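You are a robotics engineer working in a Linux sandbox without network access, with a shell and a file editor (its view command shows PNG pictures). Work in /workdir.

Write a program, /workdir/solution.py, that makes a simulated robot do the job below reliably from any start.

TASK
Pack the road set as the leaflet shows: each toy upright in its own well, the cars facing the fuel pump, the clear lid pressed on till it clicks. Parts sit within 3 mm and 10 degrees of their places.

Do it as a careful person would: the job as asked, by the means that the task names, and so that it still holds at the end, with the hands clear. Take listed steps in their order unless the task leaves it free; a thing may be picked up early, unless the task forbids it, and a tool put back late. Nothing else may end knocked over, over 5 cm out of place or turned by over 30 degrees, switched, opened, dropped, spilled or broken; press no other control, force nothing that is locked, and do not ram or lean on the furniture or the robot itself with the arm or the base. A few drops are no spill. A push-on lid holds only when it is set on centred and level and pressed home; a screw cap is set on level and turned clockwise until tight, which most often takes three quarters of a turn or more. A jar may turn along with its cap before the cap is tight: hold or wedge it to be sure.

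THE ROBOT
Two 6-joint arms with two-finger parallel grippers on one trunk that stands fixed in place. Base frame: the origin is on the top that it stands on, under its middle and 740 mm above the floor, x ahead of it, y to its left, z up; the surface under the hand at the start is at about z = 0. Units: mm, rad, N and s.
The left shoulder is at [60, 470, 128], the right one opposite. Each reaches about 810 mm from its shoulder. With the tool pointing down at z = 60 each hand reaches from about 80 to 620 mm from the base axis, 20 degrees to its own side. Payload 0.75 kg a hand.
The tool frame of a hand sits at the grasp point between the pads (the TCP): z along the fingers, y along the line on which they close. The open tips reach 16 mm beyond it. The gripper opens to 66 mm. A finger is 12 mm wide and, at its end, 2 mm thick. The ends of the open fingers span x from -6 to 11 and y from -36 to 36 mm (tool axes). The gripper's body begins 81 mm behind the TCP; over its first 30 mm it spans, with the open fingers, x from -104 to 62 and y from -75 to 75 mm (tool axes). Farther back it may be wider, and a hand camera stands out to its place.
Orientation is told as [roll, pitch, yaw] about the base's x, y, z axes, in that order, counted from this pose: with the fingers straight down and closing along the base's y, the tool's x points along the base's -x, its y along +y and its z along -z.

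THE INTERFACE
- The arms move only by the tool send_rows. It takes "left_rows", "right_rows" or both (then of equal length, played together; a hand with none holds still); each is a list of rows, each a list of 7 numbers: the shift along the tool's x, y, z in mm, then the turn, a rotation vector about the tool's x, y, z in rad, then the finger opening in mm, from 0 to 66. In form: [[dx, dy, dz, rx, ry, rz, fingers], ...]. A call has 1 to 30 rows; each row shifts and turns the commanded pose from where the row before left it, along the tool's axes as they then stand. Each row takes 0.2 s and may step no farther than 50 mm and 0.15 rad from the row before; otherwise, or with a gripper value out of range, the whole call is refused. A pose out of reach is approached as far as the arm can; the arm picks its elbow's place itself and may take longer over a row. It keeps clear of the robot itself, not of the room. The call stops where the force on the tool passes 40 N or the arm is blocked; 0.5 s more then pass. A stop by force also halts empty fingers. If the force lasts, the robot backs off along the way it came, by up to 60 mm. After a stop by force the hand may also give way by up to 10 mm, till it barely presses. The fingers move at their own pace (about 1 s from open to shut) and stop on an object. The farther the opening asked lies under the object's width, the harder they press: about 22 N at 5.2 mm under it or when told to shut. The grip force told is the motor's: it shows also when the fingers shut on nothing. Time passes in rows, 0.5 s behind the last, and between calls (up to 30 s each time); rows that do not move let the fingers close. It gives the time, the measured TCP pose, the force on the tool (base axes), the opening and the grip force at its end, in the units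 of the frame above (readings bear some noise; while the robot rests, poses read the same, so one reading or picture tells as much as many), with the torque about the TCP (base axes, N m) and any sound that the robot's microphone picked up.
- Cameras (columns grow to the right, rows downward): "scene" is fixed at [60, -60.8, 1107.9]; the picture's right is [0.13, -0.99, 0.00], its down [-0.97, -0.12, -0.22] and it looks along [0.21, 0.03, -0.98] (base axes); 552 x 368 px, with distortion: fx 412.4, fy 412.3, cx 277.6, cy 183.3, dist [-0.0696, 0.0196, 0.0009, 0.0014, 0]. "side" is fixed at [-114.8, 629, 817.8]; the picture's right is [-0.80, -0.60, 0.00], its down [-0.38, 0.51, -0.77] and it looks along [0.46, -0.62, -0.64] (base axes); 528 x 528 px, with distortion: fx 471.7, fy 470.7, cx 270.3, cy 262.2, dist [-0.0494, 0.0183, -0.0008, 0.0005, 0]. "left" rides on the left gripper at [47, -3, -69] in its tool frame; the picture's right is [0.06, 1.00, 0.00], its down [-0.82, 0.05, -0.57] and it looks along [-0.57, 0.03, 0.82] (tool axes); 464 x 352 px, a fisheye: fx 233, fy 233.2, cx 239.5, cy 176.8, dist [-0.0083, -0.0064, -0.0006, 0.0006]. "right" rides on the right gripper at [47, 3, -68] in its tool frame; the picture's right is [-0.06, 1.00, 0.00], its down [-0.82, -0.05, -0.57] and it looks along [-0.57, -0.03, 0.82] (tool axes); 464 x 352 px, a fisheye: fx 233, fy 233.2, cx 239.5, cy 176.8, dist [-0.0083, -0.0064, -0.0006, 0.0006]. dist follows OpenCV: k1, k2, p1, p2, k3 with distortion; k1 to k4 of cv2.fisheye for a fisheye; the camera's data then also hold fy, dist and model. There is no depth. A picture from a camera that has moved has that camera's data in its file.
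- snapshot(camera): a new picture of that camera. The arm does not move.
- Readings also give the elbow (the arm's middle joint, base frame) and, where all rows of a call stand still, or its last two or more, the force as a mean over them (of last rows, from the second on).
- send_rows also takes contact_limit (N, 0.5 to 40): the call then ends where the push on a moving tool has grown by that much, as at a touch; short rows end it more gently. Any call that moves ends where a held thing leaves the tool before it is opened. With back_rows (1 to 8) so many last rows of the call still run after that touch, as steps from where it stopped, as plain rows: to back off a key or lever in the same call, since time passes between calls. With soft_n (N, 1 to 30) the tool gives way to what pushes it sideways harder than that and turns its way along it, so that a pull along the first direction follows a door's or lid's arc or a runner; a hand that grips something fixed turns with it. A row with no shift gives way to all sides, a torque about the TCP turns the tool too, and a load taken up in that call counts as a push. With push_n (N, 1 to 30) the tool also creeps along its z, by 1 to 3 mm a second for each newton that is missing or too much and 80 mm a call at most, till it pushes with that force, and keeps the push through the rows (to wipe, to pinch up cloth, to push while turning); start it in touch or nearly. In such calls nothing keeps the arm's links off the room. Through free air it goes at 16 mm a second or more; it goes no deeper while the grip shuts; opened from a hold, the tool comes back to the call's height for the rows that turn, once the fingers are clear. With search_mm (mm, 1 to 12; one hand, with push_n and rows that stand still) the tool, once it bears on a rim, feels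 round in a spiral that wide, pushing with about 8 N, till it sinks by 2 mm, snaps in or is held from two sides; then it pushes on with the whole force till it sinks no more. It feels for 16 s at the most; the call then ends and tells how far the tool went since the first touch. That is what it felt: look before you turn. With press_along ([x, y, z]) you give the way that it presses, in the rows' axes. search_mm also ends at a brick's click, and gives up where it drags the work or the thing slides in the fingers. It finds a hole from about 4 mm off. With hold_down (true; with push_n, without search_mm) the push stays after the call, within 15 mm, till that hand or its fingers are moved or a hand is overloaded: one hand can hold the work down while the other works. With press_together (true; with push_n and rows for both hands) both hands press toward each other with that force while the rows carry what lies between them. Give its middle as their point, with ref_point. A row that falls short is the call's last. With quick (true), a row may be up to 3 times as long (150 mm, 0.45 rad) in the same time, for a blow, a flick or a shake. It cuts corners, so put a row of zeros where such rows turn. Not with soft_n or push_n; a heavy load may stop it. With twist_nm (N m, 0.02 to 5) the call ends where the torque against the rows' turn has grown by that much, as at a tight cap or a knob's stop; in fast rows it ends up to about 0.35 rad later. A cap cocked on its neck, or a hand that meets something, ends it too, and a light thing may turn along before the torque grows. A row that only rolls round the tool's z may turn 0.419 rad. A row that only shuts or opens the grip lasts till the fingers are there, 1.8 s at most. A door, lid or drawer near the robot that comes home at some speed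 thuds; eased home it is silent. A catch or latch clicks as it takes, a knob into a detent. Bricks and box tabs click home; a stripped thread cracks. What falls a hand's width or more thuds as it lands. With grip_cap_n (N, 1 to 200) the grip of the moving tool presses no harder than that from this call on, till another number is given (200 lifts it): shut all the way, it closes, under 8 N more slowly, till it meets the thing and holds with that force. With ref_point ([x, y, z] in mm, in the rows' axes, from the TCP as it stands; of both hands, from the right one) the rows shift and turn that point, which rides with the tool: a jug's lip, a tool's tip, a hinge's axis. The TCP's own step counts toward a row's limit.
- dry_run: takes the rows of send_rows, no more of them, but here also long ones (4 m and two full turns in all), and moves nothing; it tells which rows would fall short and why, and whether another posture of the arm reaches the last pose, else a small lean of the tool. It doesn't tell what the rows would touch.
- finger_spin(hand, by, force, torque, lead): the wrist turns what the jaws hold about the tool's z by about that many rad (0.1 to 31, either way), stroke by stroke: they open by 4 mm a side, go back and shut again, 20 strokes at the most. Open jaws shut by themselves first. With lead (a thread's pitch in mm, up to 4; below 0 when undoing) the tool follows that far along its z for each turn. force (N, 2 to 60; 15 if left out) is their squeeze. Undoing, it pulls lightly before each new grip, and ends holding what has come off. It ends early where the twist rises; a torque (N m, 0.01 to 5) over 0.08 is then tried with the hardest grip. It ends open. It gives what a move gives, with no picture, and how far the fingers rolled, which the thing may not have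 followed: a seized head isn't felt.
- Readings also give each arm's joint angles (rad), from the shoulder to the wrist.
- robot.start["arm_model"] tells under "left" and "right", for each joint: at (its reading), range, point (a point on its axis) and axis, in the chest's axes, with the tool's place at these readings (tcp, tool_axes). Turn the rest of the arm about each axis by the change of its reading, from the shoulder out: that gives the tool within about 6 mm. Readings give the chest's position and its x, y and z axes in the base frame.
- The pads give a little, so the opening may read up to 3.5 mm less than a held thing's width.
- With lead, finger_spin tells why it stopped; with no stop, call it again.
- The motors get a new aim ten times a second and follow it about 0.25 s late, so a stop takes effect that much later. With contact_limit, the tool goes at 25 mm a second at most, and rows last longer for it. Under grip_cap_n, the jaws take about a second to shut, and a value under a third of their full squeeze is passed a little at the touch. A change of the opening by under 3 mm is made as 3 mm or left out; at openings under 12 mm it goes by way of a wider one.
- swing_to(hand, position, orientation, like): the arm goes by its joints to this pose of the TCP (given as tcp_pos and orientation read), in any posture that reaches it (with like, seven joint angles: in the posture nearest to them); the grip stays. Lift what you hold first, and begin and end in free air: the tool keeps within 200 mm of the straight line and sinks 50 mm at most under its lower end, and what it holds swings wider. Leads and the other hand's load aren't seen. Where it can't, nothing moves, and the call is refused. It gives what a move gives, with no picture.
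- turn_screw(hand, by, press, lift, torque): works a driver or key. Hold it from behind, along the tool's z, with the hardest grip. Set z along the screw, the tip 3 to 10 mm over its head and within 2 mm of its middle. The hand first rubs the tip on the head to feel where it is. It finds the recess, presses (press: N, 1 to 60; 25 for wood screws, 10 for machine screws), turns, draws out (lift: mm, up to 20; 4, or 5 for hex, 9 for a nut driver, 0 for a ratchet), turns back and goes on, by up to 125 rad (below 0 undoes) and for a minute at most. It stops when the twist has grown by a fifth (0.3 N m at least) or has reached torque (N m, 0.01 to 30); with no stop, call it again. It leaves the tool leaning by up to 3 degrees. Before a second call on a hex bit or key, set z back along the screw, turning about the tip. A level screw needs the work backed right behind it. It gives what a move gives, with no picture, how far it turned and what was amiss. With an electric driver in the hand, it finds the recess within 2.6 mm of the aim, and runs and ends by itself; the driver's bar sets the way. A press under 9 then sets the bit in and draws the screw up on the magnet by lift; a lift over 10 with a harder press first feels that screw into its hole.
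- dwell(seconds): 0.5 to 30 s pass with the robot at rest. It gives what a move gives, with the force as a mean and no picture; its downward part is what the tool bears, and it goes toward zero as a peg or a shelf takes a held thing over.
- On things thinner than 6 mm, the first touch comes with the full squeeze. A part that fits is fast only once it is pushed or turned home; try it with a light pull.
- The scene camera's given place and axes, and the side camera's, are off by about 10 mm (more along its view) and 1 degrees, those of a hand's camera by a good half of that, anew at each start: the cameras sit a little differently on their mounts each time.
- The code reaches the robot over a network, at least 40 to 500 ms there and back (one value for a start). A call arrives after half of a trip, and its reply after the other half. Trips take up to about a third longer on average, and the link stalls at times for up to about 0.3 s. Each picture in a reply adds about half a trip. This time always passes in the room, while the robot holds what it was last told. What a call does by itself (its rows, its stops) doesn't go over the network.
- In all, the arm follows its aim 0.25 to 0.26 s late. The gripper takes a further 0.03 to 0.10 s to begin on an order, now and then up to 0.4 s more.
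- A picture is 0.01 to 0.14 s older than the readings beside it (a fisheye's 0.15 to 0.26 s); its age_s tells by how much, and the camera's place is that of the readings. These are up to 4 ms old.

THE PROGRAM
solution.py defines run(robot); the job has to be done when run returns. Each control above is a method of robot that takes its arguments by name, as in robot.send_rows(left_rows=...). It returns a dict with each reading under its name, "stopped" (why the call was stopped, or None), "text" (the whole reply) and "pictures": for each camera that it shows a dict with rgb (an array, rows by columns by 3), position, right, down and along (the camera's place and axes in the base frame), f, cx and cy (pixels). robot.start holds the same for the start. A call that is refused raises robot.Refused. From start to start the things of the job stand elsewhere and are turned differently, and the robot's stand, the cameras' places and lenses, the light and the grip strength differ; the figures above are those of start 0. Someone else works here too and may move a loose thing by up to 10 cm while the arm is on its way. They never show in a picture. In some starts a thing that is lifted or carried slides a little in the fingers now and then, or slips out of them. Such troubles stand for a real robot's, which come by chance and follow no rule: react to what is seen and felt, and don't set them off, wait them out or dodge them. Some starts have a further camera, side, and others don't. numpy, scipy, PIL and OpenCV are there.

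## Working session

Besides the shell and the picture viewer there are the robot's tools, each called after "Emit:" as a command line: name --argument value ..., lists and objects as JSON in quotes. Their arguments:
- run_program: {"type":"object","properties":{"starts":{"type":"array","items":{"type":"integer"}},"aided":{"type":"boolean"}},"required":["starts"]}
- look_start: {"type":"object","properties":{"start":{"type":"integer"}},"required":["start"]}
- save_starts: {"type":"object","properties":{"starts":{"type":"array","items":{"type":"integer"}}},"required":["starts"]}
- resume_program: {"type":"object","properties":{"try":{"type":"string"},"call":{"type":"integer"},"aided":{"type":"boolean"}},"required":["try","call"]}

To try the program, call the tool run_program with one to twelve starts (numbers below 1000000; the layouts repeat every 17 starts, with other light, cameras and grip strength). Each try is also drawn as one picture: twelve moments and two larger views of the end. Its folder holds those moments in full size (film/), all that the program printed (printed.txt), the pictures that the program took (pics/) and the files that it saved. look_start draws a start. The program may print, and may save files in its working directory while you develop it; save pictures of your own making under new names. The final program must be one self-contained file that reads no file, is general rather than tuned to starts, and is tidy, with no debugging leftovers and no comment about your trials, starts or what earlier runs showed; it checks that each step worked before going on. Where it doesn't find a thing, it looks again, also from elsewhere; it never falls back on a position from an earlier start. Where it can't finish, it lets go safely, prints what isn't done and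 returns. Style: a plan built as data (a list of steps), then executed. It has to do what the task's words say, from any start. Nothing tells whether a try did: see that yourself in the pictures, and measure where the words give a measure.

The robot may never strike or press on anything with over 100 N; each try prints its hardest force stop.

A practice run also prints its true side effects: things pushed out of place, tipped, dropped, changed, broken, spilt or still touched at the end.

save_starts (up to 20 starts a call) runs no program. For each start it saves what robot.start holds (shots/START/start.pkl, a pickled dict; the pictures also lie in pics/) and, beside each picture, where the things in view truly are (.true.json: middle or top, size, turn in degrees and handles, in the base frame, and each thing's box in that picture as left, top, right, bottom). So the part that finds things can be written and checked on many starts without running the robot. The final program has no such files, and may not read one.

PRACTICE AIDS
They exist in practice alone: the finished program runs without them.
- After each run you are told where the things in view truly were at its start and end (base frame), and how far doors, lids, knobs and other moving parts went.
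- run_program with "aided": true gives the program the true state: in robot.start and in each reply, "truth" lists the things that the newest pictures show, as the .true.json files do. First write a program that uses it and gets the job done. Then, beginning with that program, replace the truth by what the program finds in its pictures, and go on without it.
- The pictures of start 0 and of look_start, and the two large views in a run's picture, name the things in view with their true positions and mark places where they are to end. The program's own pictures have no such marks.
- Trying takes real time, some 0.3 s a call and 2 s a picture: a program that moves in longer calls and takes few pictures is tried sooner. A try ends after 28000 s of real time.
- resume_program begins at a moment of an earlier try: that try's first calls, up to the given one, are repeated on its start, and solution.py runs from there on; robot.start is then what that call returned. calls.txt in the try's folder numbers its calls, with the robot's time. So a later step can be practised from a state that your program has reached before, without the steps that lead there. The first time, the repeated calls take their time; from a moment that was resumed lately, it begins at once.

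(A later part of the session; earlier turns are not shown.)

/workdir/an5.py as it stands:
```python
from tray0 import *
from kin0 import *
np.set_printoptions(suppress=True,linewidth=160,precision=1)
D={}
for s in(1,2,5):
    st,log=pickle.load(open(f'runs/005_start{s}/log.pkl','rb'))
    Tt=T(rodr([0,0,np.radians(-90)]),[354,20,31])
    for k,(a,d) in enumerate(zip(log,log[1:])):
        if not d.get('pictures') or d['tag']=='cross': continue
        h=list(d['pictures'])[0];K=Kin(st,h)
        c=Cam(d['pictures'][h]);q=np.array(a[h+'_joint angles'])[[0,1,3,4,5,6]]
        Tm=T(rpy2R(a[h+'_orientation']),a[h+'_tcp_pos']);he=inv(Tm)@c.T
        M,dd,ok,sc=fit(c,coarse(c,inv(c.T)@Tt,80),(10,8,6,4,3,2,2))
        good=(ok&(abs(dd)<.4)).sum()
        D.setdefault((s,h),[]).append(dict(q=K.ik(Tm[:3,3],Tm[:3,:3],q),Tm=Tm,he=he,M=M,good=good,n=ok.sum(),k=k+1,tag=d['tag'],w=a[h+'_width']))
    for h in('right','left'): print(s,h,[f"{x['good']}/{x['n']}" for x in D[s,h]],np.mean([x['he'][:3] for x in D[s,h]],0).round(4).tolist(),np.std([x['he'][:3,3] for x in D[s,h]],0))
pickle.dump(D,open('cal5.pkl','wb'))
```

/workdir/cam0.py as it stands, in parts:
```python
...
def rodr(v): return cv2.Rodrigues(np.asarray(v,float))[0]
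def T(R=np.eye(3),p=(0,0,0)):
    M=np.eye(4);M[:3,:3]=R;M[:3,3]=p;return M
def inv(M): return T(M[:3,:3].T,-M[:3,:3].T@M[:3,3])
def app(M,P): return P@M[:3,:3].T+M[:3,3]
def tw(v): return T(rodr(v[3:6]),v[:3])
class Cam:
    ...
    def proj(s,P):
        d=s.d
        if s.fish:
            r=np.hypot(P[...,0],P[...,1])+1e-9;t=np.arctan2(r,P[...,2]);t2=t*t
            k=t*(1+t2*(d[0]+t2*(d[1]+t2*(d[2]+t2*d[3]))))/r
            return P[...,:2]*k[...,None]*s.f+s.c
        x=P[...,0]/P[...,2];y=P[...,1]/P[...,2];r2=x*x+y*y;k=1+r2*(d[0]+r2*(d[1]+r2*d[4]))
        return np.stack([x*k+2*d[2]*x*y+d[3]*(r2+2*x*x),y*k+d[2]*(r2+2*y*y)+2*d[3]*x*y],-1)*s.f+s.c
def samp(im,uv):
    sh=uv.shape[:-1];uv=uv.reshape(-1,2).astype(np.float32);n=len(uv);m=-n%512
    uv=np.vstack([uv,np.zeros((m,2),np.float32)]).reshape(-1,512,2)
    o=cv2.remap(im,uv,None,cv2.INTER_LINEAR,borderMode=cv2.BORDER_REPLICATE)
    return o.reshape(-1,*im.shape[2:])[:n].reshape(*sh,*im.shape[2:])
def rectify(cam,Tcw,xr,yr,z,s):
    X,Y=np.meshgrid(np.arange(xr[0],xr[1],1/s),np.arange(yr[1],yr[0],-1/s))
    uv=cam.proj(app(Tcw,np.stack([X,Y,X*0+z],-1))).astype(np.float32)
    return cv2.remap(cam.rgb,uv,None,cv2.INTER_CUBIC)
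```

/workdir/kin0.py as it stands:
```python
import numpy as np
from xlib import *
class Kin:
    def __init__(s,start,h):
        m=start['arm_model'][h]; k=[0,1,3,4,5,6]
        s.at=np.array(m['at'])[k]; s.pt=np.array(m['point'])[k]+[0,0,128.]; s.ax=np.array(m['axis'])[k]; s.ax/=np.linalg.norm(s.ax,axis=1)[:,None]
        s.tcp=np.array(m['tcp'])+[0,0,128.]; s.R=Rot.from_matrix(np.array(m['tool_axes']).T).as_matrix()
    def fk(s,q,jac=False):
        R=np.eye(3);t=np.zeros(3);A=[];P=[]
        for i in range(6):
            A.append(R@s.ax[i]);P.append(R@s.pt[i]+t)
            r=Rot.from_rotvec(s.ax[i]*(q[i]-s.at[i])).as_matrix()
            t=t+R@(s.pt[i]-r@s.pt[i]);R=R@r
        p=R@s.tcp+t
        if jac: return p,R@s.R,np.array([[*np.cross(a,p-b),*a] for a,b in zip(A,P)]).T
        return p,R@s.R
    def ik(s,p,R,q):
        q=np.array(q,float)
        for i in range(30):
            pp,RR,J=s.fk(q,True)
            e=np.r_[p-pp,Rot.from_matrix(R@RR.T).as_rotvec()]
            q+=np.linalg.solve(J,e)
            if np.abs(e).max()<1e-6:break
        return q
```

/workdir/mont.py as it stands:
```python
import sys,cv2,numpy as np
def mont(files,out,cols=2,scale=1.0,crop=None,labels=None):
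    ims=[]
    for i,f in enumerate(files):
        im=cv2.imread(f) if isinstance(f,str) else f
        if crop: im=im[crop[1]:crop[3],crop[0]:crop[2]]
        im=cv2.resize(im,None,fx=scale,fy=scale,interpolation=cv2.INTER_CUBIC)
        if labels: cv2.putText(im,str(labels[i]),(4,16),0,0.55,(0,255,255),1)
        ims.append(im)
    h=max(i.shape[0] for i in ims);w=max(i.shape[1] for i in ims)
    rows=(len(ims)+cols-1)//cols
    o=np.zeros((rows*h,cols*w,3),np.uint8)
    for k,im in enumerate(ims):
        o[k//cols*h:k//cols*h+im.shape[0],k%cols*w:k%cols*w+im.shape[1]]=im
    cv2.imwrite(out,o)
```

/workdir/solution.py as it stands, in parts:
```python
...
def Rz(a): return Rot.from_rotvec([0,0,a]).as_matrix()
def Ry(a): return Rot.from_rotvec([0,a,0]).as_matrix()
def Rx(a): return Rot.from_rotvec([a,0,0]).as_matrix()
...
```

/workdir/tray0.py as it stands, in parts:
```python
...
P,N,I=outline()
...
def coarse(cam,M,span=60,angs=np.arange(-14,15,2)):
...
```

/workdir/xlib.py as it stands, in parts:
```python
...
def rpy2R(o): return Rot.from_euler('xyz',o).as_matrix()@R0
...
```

View /workdir/v/a.png

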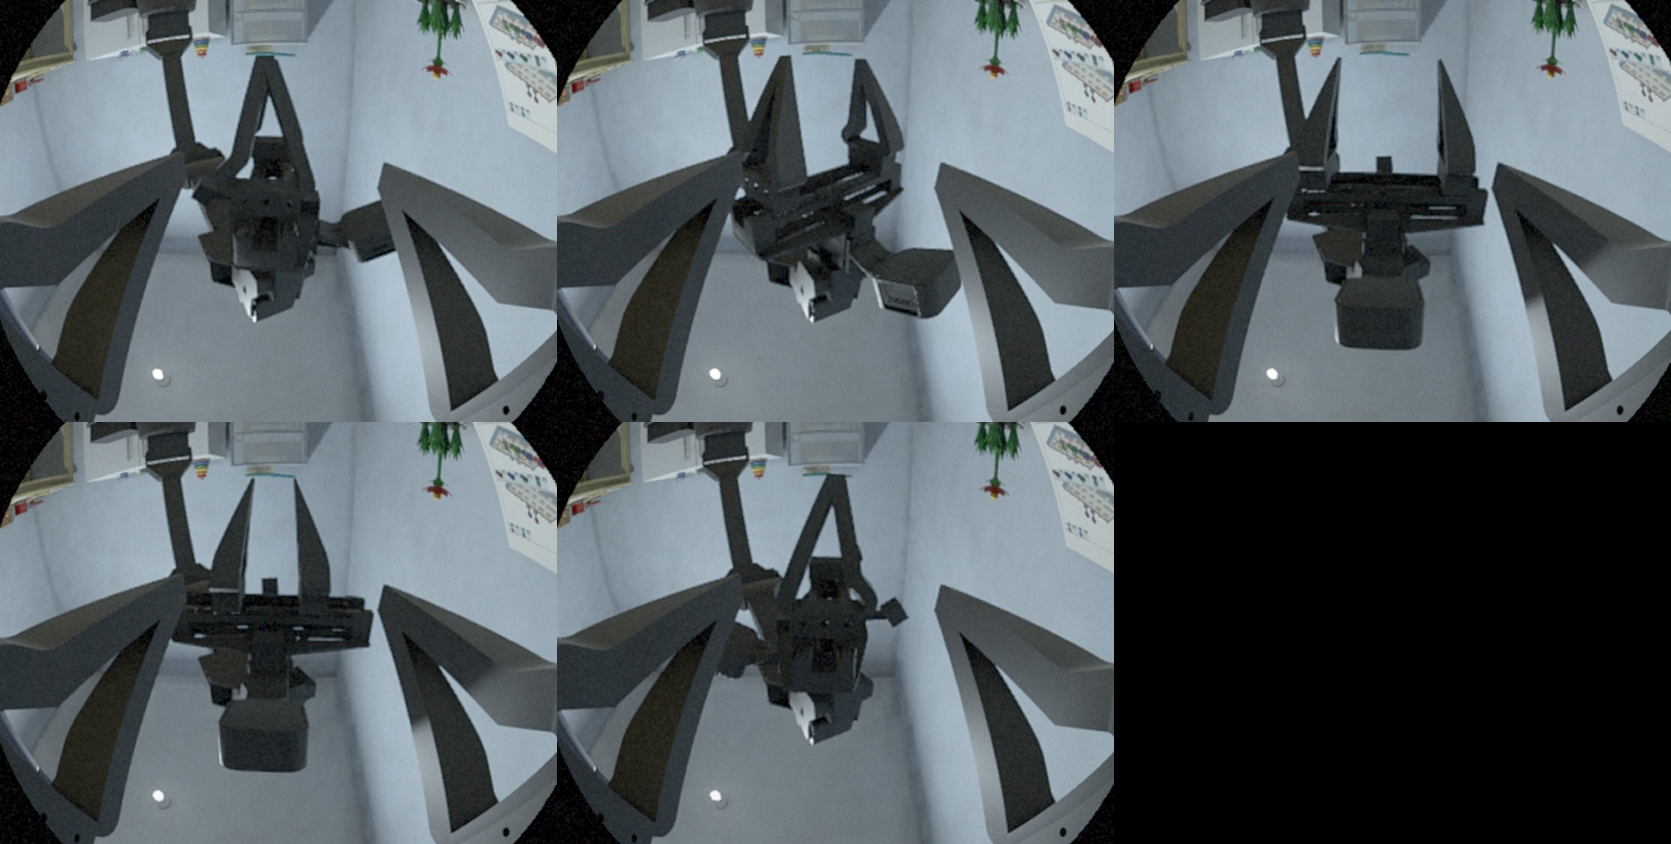

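```bash
cd /workdir; cat > an6.py <<'E'
from tray0 import *
from kin0 import *
np.set_printoptions(suppress=True,linewidth=170,precision=1)
D=pickle.load(open('cal5.pkl','rb'))
def torques(K,q):
    R=np.eye(3);t=np.zeros(3);A=[];P=[]
    for i in range(6):
        A.append(R@K.ax[i]);P.append(R@K.pt[i]+t)
        r=rodr(K.ax[i]*(q[i]-K.at[i]));t=t+R@(K.pt[i]-r@K.pt[i]);R=R@r
    p=R@K.tcp+t;Rt=R@K.R
    ms=[(1,.79,P[1]+.7*(P[2]-P[1])),(2,.32,P[2]+.35*(P[4]-P[2])),(3,.41,P[2]+.84*(P[4]-P[2])),(4,.12,P[4]+45*Rt[:,2]),(5,.85,p-105*Rt[:,2]-8*Rt[:,0])]
    return np.array([sum(A[i]@np.cross(c-P[i],[0,0,-9.81e-3*m]) for j,m,c in ms if j>=i) for i in range(6)])
if __name__=='__main__':
  for (s,h),L in D.items():
    st,log=pickle.load(open(f'runs/005_start{s}/log.pkl','rb'));K=Kin(st,h)
    he=inv(T(rpy2R(st[h+'_orientation']),st[h+'_tcp_pos']))@Cam(st['pictures'][h]).T
    he=np.mean([x['he'] for x in L],0);u,_,v=np.linalg.svd(he[:3,:3]);he[:3,:3]=u@v
    L=[x for x in L if x['good']>300 and x['good']>.8*x['n']]
    for x in L:
        Tm=Cam(log[x['k']]['pictures'][h]).T@inv(he);x['q']=K.ik(Tm[:3,3],Tm[:3,:3],x['q']);x['tau']=torques(K,x['q'])
    Tt=T(rodr([0,0,np.radians(-90)]),[354,20,31])
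    if s==2 and h=='left': Tt=T(rodr([0,0,np.radians(-89)]),[365,-8,31])
    for mode in(0,1,2):
        def res(v,pr=True):
            out=[]
            for x in L:
                q=x['q']+v[:6]*1e-3
                if mode>0: q=q+x['tau']*v[16:22]*1e-3
                if mode>1: q=q+(x['q']-[0,0,1.57,0,1.57,0])*v[22:28]*1e-3
                p,R=K.fk(q);E=inv(Tt@tw(np.r_[v[12:15],0,0,v[15]*1e-3]))@T(R,p)@he@tw(v[6:12]*[1,1,1,1e-3,1e-3,1e-3])@x['M']
                pt=app(inv(x['M'])@inv(he),np.zeros(3))
                out.append(np.r_[app(E,pt)-pt,Rot.from_matrix(E[:3,:3]).as_rotvec()*200])
            out=np.array(out)
            if not pr: return out
            return np.r_[np.sign(out.ravel())*np.sqrt(np.log1p(out.ravel()**2)),v[:6]/200,v[6:9]/20,v[9:12]/50,v[12:15]/[1,1,3],v[15]/8,v[16:]/100]
        o=least_squares(res,np.full(28,.01),x_scale=1);r=res(o.x,False)
        print(s,h,mode,'rms',np.round(np.sqrt((r**2).mean(0)),2).tolist(),'off',o.x[:6],'cam',o.x[6:12],'tray',o.x[12:16],o.x[16:22] if mode else '',o.x[22:] if mode>1 else '')
    if s==2 and h=='right': print(r[:,:2].T)
E
python3 an6.py
```

```text
1 right 0 rms [0.46, 0.33, 0.32, 0.41, 0.27, 0.16] off [ 24.4   5.8 -10.7 -64.2   2.7  16.8] cam [ -1.4  -7.5  -7.5 -12.5   3.    3.9] tray [ 1.4 -0.7 -3.4  5.6]  
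1 right 1 rms [0.45, 0.32, 0.31, 0.36, 0.22, 0.15] off [ 24.5   3.2  -7.7 -64.3   2.9  17.5] cam [ -1.4  -7.3  -7.9 -12.    3.    3.9] tray [ 1.6 -0.8 -2.9  5. ] [ 0.   0.2 -0.5 -2.4 -3.  14.2] 
1 right 2 rms [0.4, 0.3, 0.24, 0.37, 0.27, 0.18] off [ 26.1  12.4 -16.3 -64.1   3.1  18.2] cam [ -1.3  -7.4  -7.8 -11.8   2.7   3.7] tray [ 1.4 -0.7 -3.4  4.4] [ 0.  -1.3  1.3 -6.9 -4.8  6.5] [-1.6 10.5  2.1 -3.8  0.9  0.4]
1 left 0 rms [0.28, 0.52, 0.58, 0.4, 0.34, 0.25] off [-29.1   1.7 -14.9  45.6  51.5 -97.1] cam [ 2.1  2.6  2.7 -2.3 -1.1  5.9] tray [-0.6 -0.9 -2.6 13.3]  
1 left 1 rms [0.34, 0.43, 0.49, 0.25, 0.24, 0.26] off [-28.8   8.2  -9.3  44.7  50.7 -97.1] cam [ 2.   3.3  1.7 -1.5 -1.8  5.4] tray [-0.4 -0.7 -1.8 13.2] [  0.   -0.7  -1.3 -12.7 -13.4  -5.2] 
1 left 2 rms [0.25, 0.38, 0.47, 0.23, 0.26, 0.27] off [-29.9   8.  -34.9  44.9  51.2 -96.9] cam [ 2.   3.   2.3 -1.6 -1.7  5.5] tray [-0.3 -0.6 -2.5 13.6] [ -0.   -0.8   4.8  -4.4 -24.7  -6.1] [ 1.   4.   4.3  6.8 -2.7 -0.1]
2 right 0 rms [16.0, 5.94, 0.42, 0.17, 0.16, 0.82] off [ -1.3   0.7 -17.5  63.5  32.3 -37.2] cam [-0.9 -0.1 -9.2 11.2  1.9 -1.2] tray [ 0.5  0.3 -0.6 16.7]  
2 right 1 rms [15.9, 5.93, 0.42, 0.16, 0.17, 0.83] off [ -1.2   1.5 -20.1  63.5  31.7 -37.3] cam [-0.9  0.1 -9.5 11.7  1.9 -1.2] tray [ 0.5  0.3 -0.5 17. ] [ -0.   -0.1   0.7  -2.4  -3.8 -18.1] 
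2 right 2 rms [13.99, 5.27, 0.88, 1.22, 1.37, 0.97] off [  29.5   85.4 -141.1   64.6   42.   -18.9] cam [ -3.    4.7 -11.8  13.9  -1.5  -1.5] tray [ 1.6 -0.4 -0.6 17.8] [ -0.   -5.8  17.5 -44.6 -26.4   2.2] [ -9.3  13.    4.9 -40.4  19.4  -2.1]
[[-28.5 -27.1 -25.7 -28.5 -26.3 -26.3  -3.7   0.    0.1  -0.3   0.3  -0.    0.6   3.3   0.3   1.9   0.    8.3  -0.    0.1   0.1   0.1   0.2]
 [-12.9  -3.7  -3.7  -5.5  -7.9   0.1  -8.8   0.1  -1.1  -0.1   3.3   3.2  -8.4   9.4   5.5   6.    0.6  -5.2  -0.   -0.1   0.   -0.    0. ]]
2 left 0 rms [0.51, 0.33, 0.69, 0.32, 0.2, 0.19] off [ 12.7  -1.2   2.6 -17.  -21.6  -4.6] cam [ -5.    3.5  -0.3 -11.8 -10.1  -5. ] tray [  1.1   1.2  -3.8 -16.3]  
2 left 1 rms [0.46, 0.33, 0.65, 0.25, 0.27, 0.16] off [ 12.5  -3.   42.3 -15.8 -21.4  -5.2] cam [ -4.8   4.   -1.2 -11.1  -8.9  -4.2] tray [  0.5   0.9  -2.4 -16.6] [ 0.  -0.1 -8.9 -7.8 -1.5 -3.6] 
2 left 2 rms [0.38, 0.33, 0.68, 0.26, 0.27, 0.17] off [ 13.    4.9  37.4 -15.8 -21.5  -5.3] cam [ -4.7   4.2  -1.4 -11.2  -8.9  -4.2] tray [  0.5   0.8  -2.  -16.7] [ 0.  -1.5 -7.8 -2.1 -2.7 -3.7] [-0.4  6.6 -3.1  5.9 -3.2 -0.2]
5 right 0 rms [0.44, 0.33, 0.64, 0.24, 0.18, 0.2] off [  2.    5.6 -10.5 -16.6  24.7 -21.9] cam [-4.2  8.   2.4 -3.7 -2.1 -1.6] tray [ 1.1 -0.7 -3.8 -1.5]  
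5 right 1 rms [0.46, 0.32, 0.61, 0.25, 0.15, 0.16] off [  1.9   9.  -24.5 -16.7  23.9 -22.2] cam [-4.3  8.6  1.5 -2.7 -1.9 -1.5] tray [ 0.7 -0.5 -3.2 -1.2] [ -0.   -0.2   3.1 -10.4  -7.4   2.7] 
5 right 2 rms [0.37, 0.25, 0.54, 0.27, 0.17, 0.21] off [  4.9   9.5 -27.5 -16.7  24.9 -21.9] cam [-4.1  8.6  1.4 -2.9 -1.8 -1.4] tray [ 0.3 -0.2 -3.4 -1.8] [  0.   -0.    3.4  -5.6 -18.2   9.8] [-3.   1.2  5.1  3.5 -1.5 -0.6]
5 left 0 rms [0.34, 0.27, 0.45, 0.21, 0.19, 0.17] off [  5.9  -2.8  -3.2   6.1 -26.9  20.1] cam [-7.4  7.2  6.7  1.3  4.4  4.3] tray [ 0.8  0.8 -2.2 -6.9]  
5 left 1 rms [0.34, 0.26, 0.36, 0.23, 0.23, 0.17] off [  5.7  -6.6  11.1   6.8 -26.8  20.1] cam [-7.4  7.4  6.3  1.6  5.2  4.9] tray [ 0.5  0.5 -1.7 -6.6] [ 0.   0.3 -3.1 -1.8 -5.5  9. ] 
5 left 2 rms [0.31, 0.25, 0.39, 0.23, 0.23, 0.14] off [  3.6 -14.8  19.6   6.7 -26.9  20. ] cam [-7.4  7.3  6.6  2.   5.2  4.9] tray [ 0.3  0.4 -1.7 -6.7] [  0.    1.6  -4.9 -11.5  -2.    7.6] [ 2.2 -8.1 -0.8 -7.   0.   0.3]
```

```bash
cd /workdir
python3 - <<'E'
from mont import *
import pickle
st,log=pickle.load(open('/workdir/runs/005_start2/log.pkl','rb'))
ims=[(np.clip(d['pictures']['right']['rgb'][...,::-1]/200.,0,1)**.6*255).astype(np.uint8) for d in log if d['tag']=='fing' and d.get('pictures') and 'right' in d['pictures']]
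out=[]
for im in(ims[0],ims[2]):
    im=cv2.resize(im[110:],None,fx=3.4,fy=3.4,interpolation=cv2.INTER_CUBIC)
    for x in range(0,464,20): cv2.putText(im,str(x),(int(x*3.4),10),0,.35,(0,0,255));cv2.line(im,(int(x*3.4+1.2),10),(int(x*3.4+1.2),20),(0,0,255))
    for y in range(120,352,20): cv2.putText(im,str(y),(12,int((y-110)*3.4)+4),0,.35,(0,255,255));cv2.line(im,(0,int((y-110)*3.4+1.2)),(10,int((y-110)*3.4+1.2)),(0,255,255))
    out.append(im)
cv2.imwrite('v/a.png',np.vstack(out))
E
```

```text
(no output)
```

View /workdir/v/a.png

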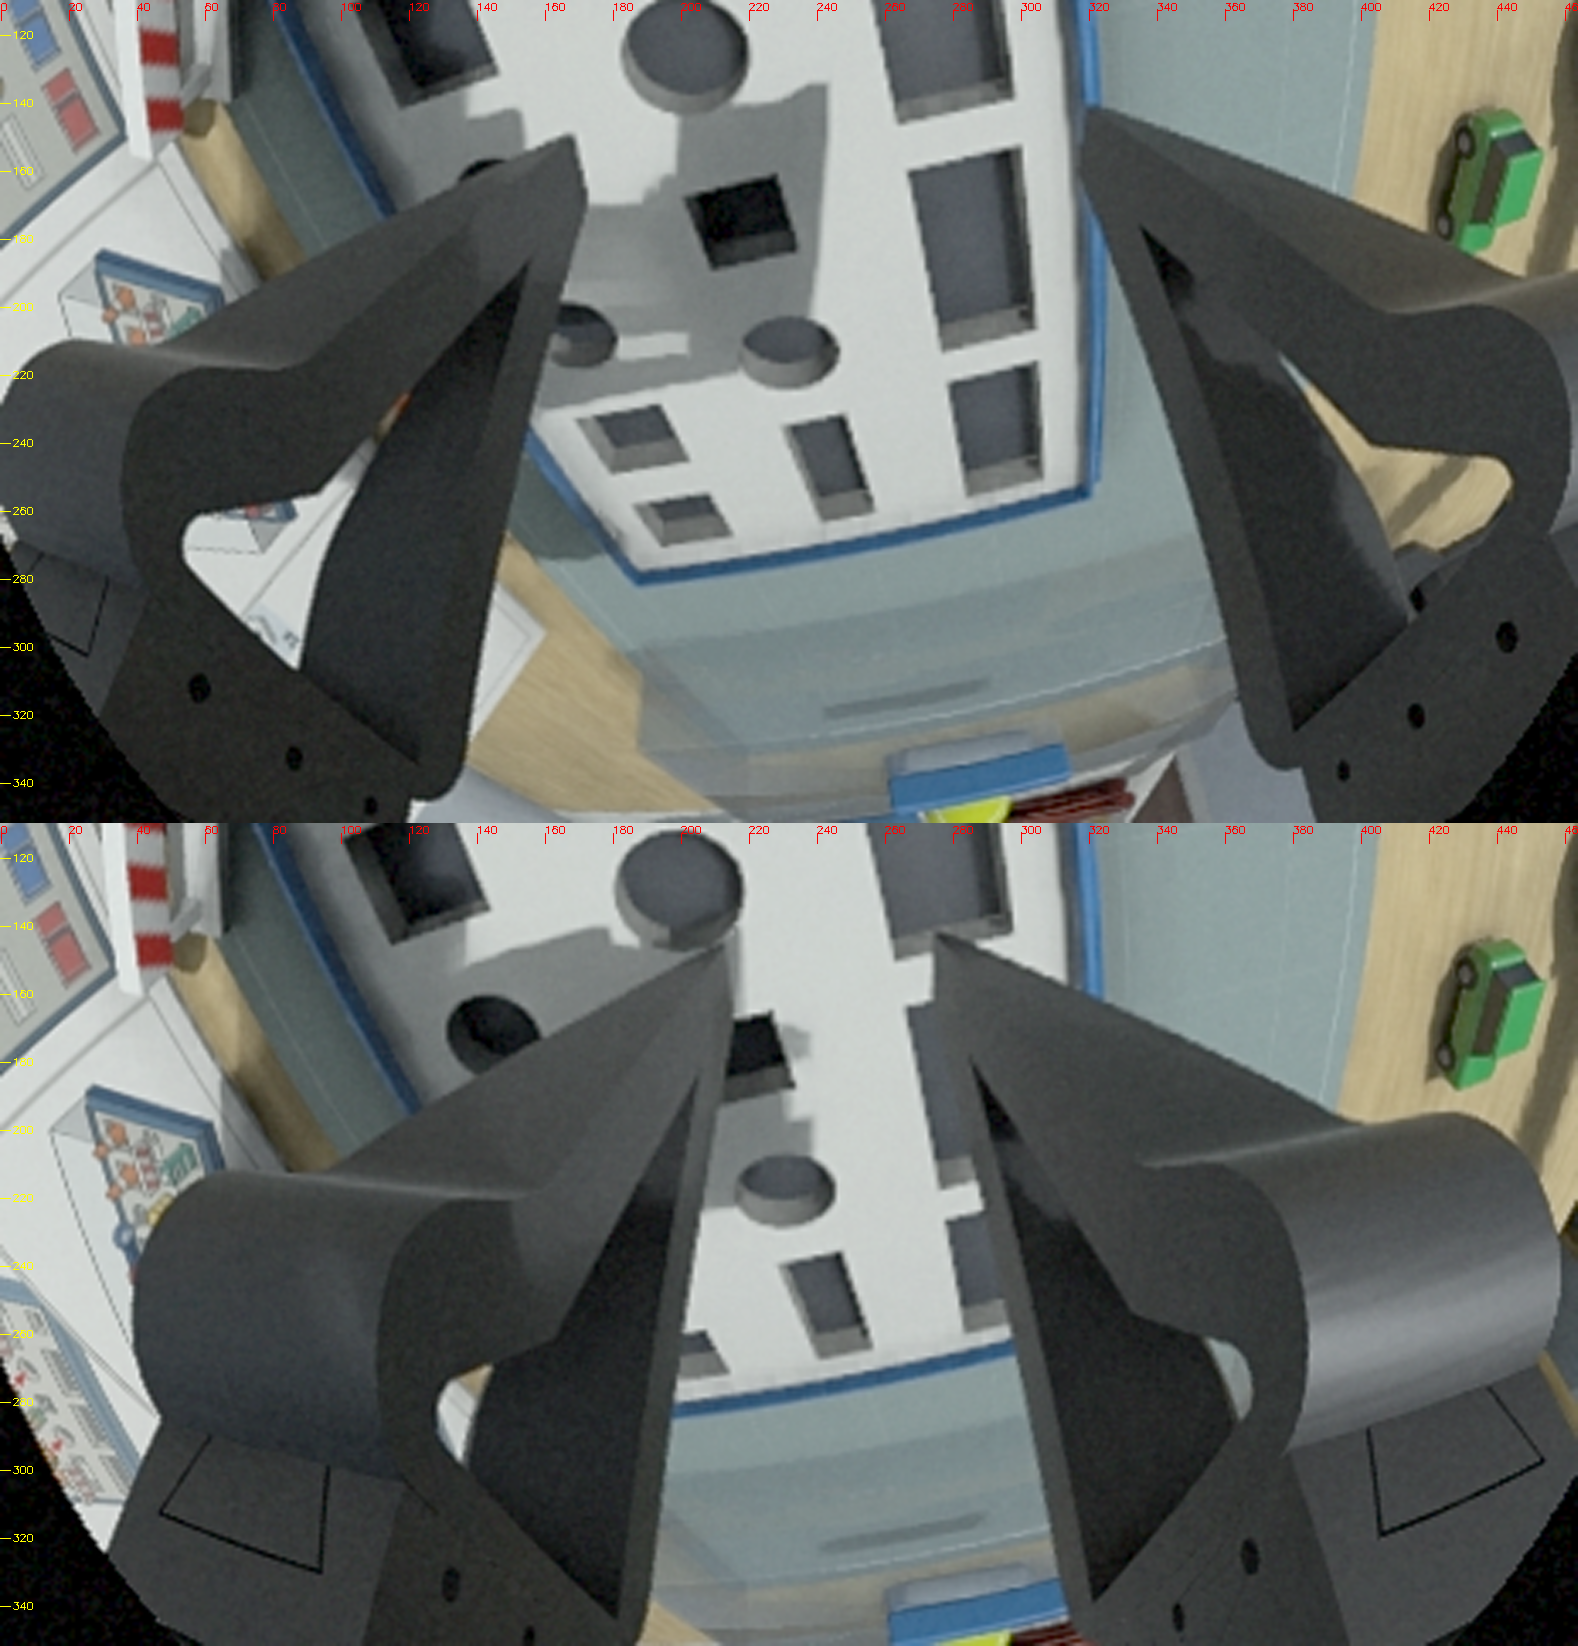

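```bash
cd /workdir; cat > an7.py <<'E'
from an6 import *
S=[]
for (s,h),L in D.items():
    st,log=pickle.load(open(f'runs/005_start{s}/log.pkl','rb'));K=Kin(st,h)
    he=np.mean([x['he'] for x in L],0);u,_,v=np.linalg.svd(he[:3,:3]);he[:3,:3]=u@v
    F=[(Cam(log[x['k']]['pictures'][h]),x['w']) for x in L if x['tag']=='fing']
    c0=Cam(F[0][0].pic);c0.rgb=np.percentile([log[x['k']]['pictures'][h]['rgb'] for x in L if x['tag']=='cal'],70,axis=0);F[0]=(c0,F[0][1])
    if s==2 and h=='right': L=L[7:]
    L=[x for x in L if x['good']>300 and x['good']>.8*x['n']]
    for x in L:
        Tm=Cam(log[x['k']]['pictures'][h]).T@inv(he);x['q']=K.ik(Tm[:3,3],Tm[:3,:3],x['q'])
    Tt=T(rodr([0,0,np.radians(-90)]),[354,20,27.5]) if s!=2 else T(rodr([0,0,np.radians(-89)]),[365,-8,27.5])
    def res(v):
        out=[]
        for x in L:
            p,R=K.fk(x['q']+v[:6]*1e-3);E=inv(Tt@tw(np.r_[v[12:15],0,0,v[15]*1e-3]))@T(R,p)@he@tw(v[6:12]*[1,1,1,1e-3,1e-3,1e-3])@x['M']
            pt=app(inv(x['M'])@inv(he),np.zeros(3));out.append(np.r_[app(E,pt)-pt,Rot.from_matrix(E[:3,:3]).as_rotvec()*300])
        out=np.ravel(out);return np.r_[np.sign(out)*np.sqrt(np.log1p(out**2)),v[:6]/200,v[6:9]/20,v[9:12]/30,v[12:15]/[1,1,.5],v[15]/8]
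    o=least_squares(res,np.full(16,.01));print(s,h,o.x)
    S.append(dict(he=he@tw(o.x[6:12]*[1,1,1,1e-3,1e-3,1e-3]),F=F[:4],nom=he,name=(s,h)))
pickle.dump(S,open('fing.pkl','wb'))
E
python3 an7.py; cat > an8.py <<'E'
from tray0 import *
np.set_printoptions(suppress=True,linewidth=170,precision=2)
S=pickle.load(open('fing.pkl','rb'))
def verts(p): return np.array([[p[0],p[1],p[2]],[p[3],p[4],p[5]],[p[6],p[7],-55],[p[8],p[9],-38],[p[0],p[10],p[2]]])
def pts(p,w):
    A,B,C,D,A2=verts(p);o=[];t=[]
    for a,b,n,lo,hi in((A2,B,6,.15,.85),(B,C,24,.03,.9),(D,A,24,.2,.97)):
        for u in np.linspace(lo,hi,n): o.append(a+(b-a)*u);t.append((b-a)/np.linalg.norm(b-a))
    o=np.array(o)+[0,w/2,0];t=np.array(t)
    return np.vstack([o,o*[1,-1,1]]),np.vstack([t,-t*[1,-1,1]])
p=np.array([6,1,16,-4,0,16,-17,0,18,20,0.])
s=S[2];obs=[(0,[(320,140.5),(317.5,160),(362,318),(437,189)],[(167.5,150),(172,168),(137,330),(52,211)]),(2,[(275,142),(274,162),(312,345),(393,196)],[(212,145),(215,164),(188,345),(97,212)])]
def r0(v):
    out=[]
    for k,a,b in obs:
        c,w=s['F'][k];V=v[:12].reshape(4,3)+[0,w/2,0];M=inv(tw([0,0,0,0,0,v[12]])@s['he'])
        out+=[c.proj(app(M,V))-a,c.proj(app(M,V*[1,-1,1]))-b]
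    return np.ravel(out)
o=least_squares(r0,np.r_[verts(p)[:4].ravel(),0]);print(o.x,np.abs(o.fun).mean())
V=o.x[:12].reshape(4,3);C=V[1]+(V[2]-V[1])*(-55-V[1,2])/(V[2,2]-V[1,2]);Dd=V[0]+(V[3]-V[0])*(-38-V[0,2])/(V[3,2]-V[0,2])
p=np.r_[V[0],V[1],C[:2],Dd[:2],V[1,1]];g=np.zeros((6,6))
def Mi(i,g): return inv(tw([0,0,0,0,0,g[i,5]*.01])@T(p=g[i,:3])@S[i]['he']@tw([0,0,0,g[i,3]*.01,g[i,4]*.01,0]))
for r in(10,8,6,4,3,2,2):
    O=[]
    for i,s in enumerate(S):
        for c,w in s['F']:
            P_,t=pts(p,w);M=Mi(i,g);uv=c.proj(app(M,P_));t=c.proj(app(M,P_+t*.3))-uv;t/=np.linalg.norm(t,axis=1)[:,None];n=np.c_[-t[:,1],t[:,0]]
            sv=np.arange(-r-1.5,r+1.6,.5);G=c.rgb.astype(np.float32).mean(2)
            pr=sum(samp(G,uv[:,None]+n[:,None]*sv[None,:,None]+k*t[:,None]) for k in(-1,0,1))/3
            gr=(pr[:,3:]-pr[:,:-3])*(pr[:,:-3]<90);sm=(sv[3:]+sv[:-3])/2;k=np.clip(gr.argmax(1),1,gr.shape[1]-2);j=np.arange(len(k));gr=pr[:,3:]-pr[:,:-3]
            a,b,cc=gr[j,k-1],gr[j,k],gr[j,k+1];d=sm[k]+.5*np.clip((a-cc)/(2*(a-2*b+cc)-1e-9),-1,1);ok=b>12
            O.append((i,c,w,uv+n*d[:,None],n,ok))
    def f(v):
        g=v[11:].reshape(6,6)
        return np.concatenate([((c.proj(app(Mi(i,g),pts(v[:11],w)[0]))-tg)*n).sum(1)[ok] for i,c,w,tg,n,ok in O]+[(g/[2,2,2,.5,.5,10]).ravel()])
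    o=least_squares(f,np.r_[p,g.ravel()],loss='soft_l1',f_scale=r/8,max_nfev=15);p=o.x[:11];g=o.x[11:].reshape(6,6)
    print(r,len(o.fun),np.median(abs(o.fun)))
print(verts(p));print(g)
E
python3 an8.py
```

```text
1 right [ 24.5   6.  -10.5 -64.3   2.6  17.7  -1.5  -7.5  -7.6 -12.7   3.6   3.2   1.5  -0.7  -0.1   5.7]
1 left [ -29.1    2.2  -13.8   45.7   50.1 -100.2    1.9    2.4    3.    -2.3    0.8    3.1   -0.6   -0.9   -0.    13.9]
2 right [-25.5  -3.8  -6.5  63.3  26.5 -44.1  -1.7  -1.1  -7.6  10.7   1.6   0.2  -1.3   0.3  -0.1 -17.7]
2 left [ 12.5  -1.4   3.2 -17.1 -22.6  -6.4  -5.1   3.8  -0.5 -11.3  -9.6  -6.    1.1   1.2  -0.1 -16.9]
5 right [  2.    5.6 -10.2 -16.7  24.6 -21.6  -4.2   8.1   2.2  -3.8  -2.1  -1.6   1.1  -0.7  -0.1  -1.8]
5 left [  5.9  -3.   -1.    6.2 -29.3  19.3  -7.4   6.9   7.3   1.5   4.8   3.8   0.9   0.8  -0.   -7. ]
[  7.69   0.67  15.52  -1.54   0.27  14.58 -27.99   7.43 -53.38  14.63  28.25 -32.68   0.01] 1.5931682286461761
10 2432 0.1688644919072943
8 2402 0.14399128817308537
6 2377 0.1376643818937853
4 2347 0.12859913891756164
3 2331 0.12643083834650765
2 2309 0.12480823573621988
2 2309 0.12447236111666389
[[  8.52   1.71  14.15]
 [ -1.35  -0.06  14.1 ]
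 [-26.44   7.   -55.  ]
 [ 18.92  24.89 -38.  ]
 [  8.52   0.03  14.15]]
[[-0.01  0.01 -0.13  0.02 -0.25 -0.07]
 [-0.25  0.03  0.53 -0.02  0.4  -0.18]
 [ 0.14 -0.41 -0.48  0.16 -0.34  0.25]
 [ 0.67 -0.31  0.07 -0.02  0.07 -0.52]
 [ 0.07  0.59  0.18 -0.07 -0.17 -0.48]
 [-0.59  1.41 -0.16 -0.08  0.26 -0.44]]
```

```bash
cd /workdir
cat > an9.py <<'E'
from tray0 import *
from mont import *
out=[]
for s in range(17):
    st=pickle.load(open(f'shots/{s}/start.pkl','rb'));c=Cam(st['pictures']['scene'])
    th=json.load(open(f'shots/{s}/pics/000_scene.true.json'))['things'][0]
    Tt=T(rodr([0,0,np.radians(th['yaw'])]),[*th['centre'][:2],27.5]);M0=inv(c.T)@Tt
    M=coarse(c,M0,50,[-2,-1,0,1,2]);d=inv(M0)@M;d[2,3]=0
    W=M0@d@inv(Tt)@T(rodr([0,0,-np.pi/2]))
    o=rectify(c,W,(-600,600),(-100,750),5,.34)[...,::-1].copy();o=np.clip(o*(130/o.mean()),0,255).astype(np.uint8)
    for x in(0,200,400,500,600): cv2.line(o,(0,int((750-x)*.34)),(500,int((750-x)*.34)),(0,0,255),1)
    for y in(-400,-200,0,200,400): cv2.line(o,(int((600-y)*.34),0),(int((600-y)*.34),500),(0,0,255),1)
    out.append(o)
mont(out[:16],'v/a.png',4,1,labels=range(17))
E
python3 an9.py
```

```text
(no output)
```

View /workdir/v/a.png

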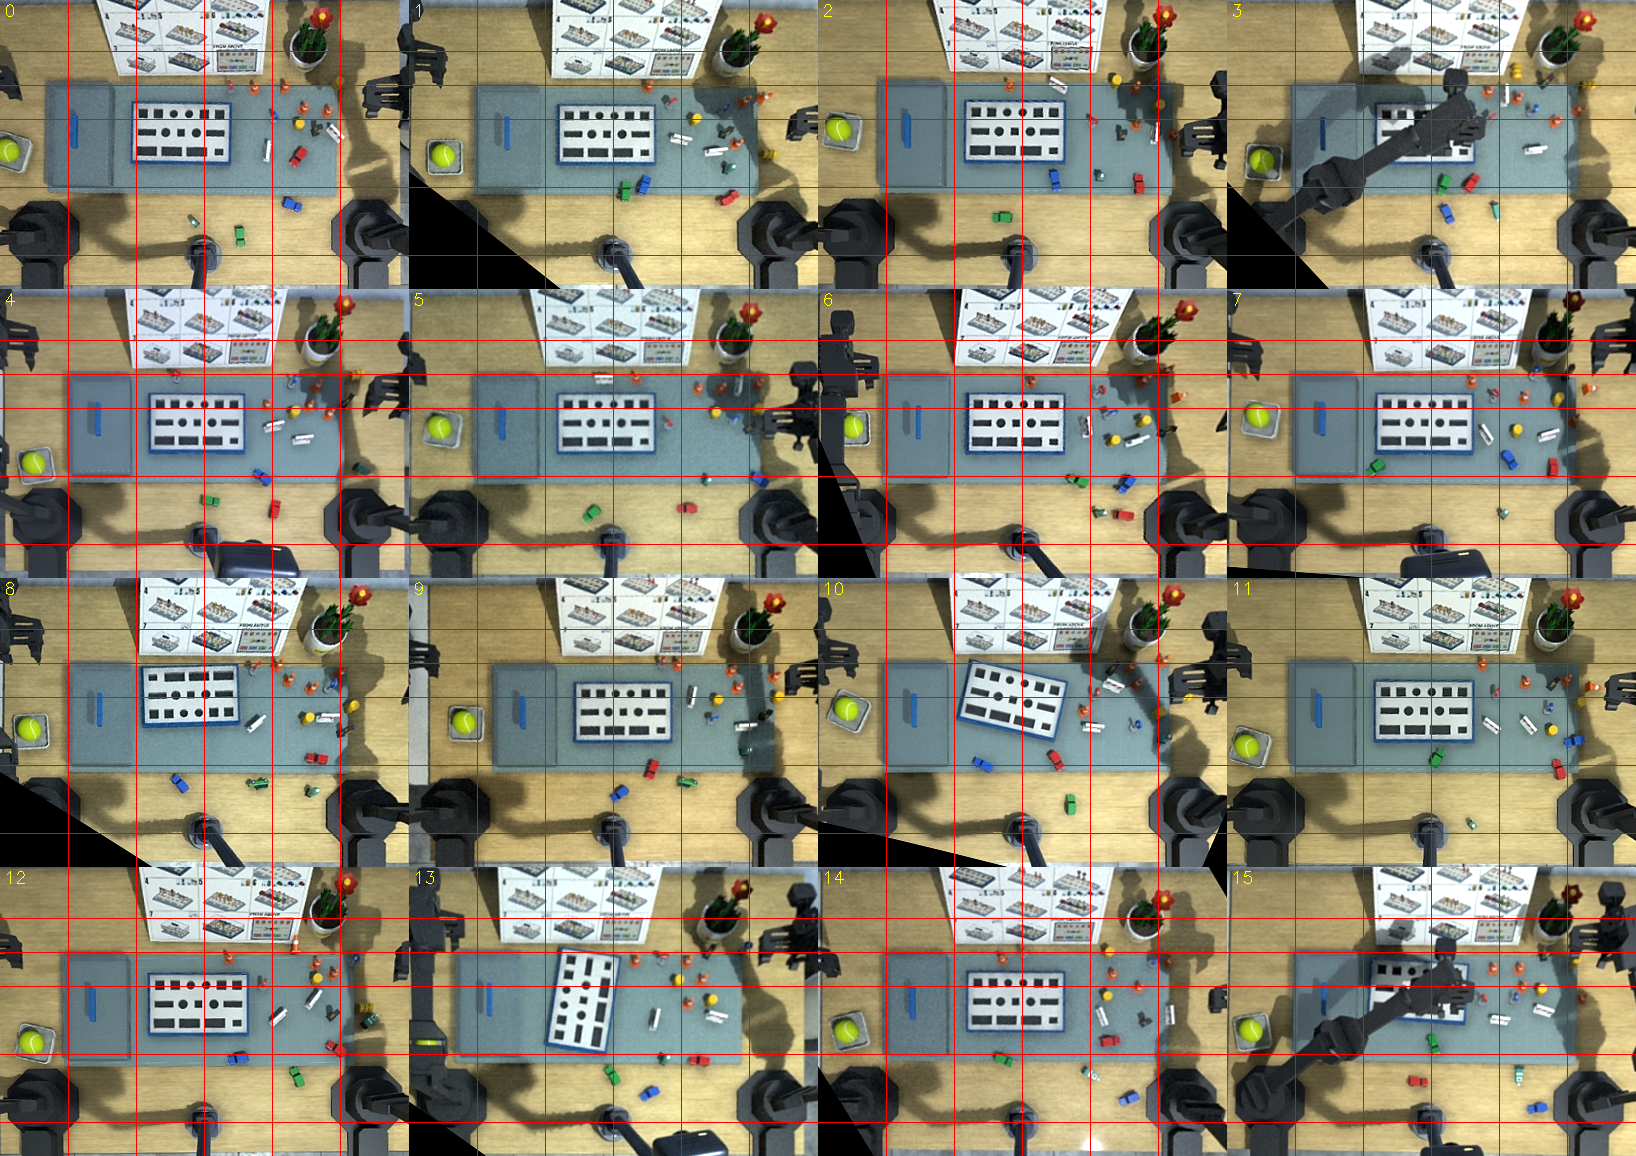

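```bash
cd /workdir
cat > an10.py <<'E'
from an6 import *
E=[];TAU=[];DQ=[]
for s in(1,2,5):
    st,log=pickle.load(open(f'runs/005_start{s}/log.pkl','rb'))
    for a,b,d in zip(log,log[1:],log[2:]):
        if d['tag']=='cal' and d.get('pictures'):
            h=list(d['pictures'])[0];K=Kin(st,h);sg=np.array([1,1,1,1,1,1]) if h=='right' else np.array([-1,1,1,-1,1,-1])
            q=np.array(b[h+'_joint angles'])[[0,1,3,4,5,6]];qc=K.ik(*b['cmd'][h],q);q0=K.ik(*a['cmd'][h],q)
            if np.abs(q-qc).max()>.06: continue
            E.append((q-qc)*sg*1e3);TAU.append(torques(K,q)*sg);DQ.append((qc-q0)*sg*1e3)
E,TAU,DQ=map(np.array,(E,TAU,DQ))
for j in range(6):
    k=abs(DQ[:,j])>30;d=np.sign(DQ[k,j]);A=np.c_[TAU[k,j],-d,-d*abs(TAU[k,j]),d*0+1]
    c=np.linalg.lstsq(np.vstack([A,np.eye(4)*[.1,.1,.1,1]]),np.r_[E[k,j],0,0,0,0],rcond=None)[0]
    print(j,k.sum(),(d>0).sum(),'tau',TAU[:,j].min().round(2),TAU[:,j].max().round(2),'sag/tau,f0,f/tau,const',c.round(2).tolist(),'rms',(A@c-E[k,j]).std().round(2))
K=Kin(st,'right')
for q in([1.02,.66,1.03,0,1.45,0],[.56,-.1,1.9,0,1.3,0]): print(torques(K,np.array(q)))
E
python3 an10.py
```

```text
0 43 25 tau -0.0 -0.0 sag/tau,f0,f/tau,const [0.0, 4.91, 0.0, -0.25] rms 2.06
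1 76 74 tau 0.72 9.92 sag/tau,f0,f/tau,const [2.65, 2.19, 1.47, -0.14] rms 2.77
2 83 83 tau 3.89 4.63 sag/tau,f0,f/tau,const [1.61, 11.35, -1.61, -0.11] rms 4.2
3 8 2 tau -0.52 0.53 sag/tau,f0,f/tau,const [5.46, 1.31, 5.32, 0.54] rms 1.65
4 96 0 tau -0.26 0.46 sag/tau,f0,f/tau,const [3.01, 1.5, 6.22, 0.01] rms 3.45
5 49 23 tau -0.02 0.02 sag/tau,f0,f/tau,const [5.48, 3.83, 8.45, 0.7] rms 3.14
[0.  9.3 4.2 0.  0.1 0. ]
[0.  4.8 4.2 0.  0.1 0. ]
```

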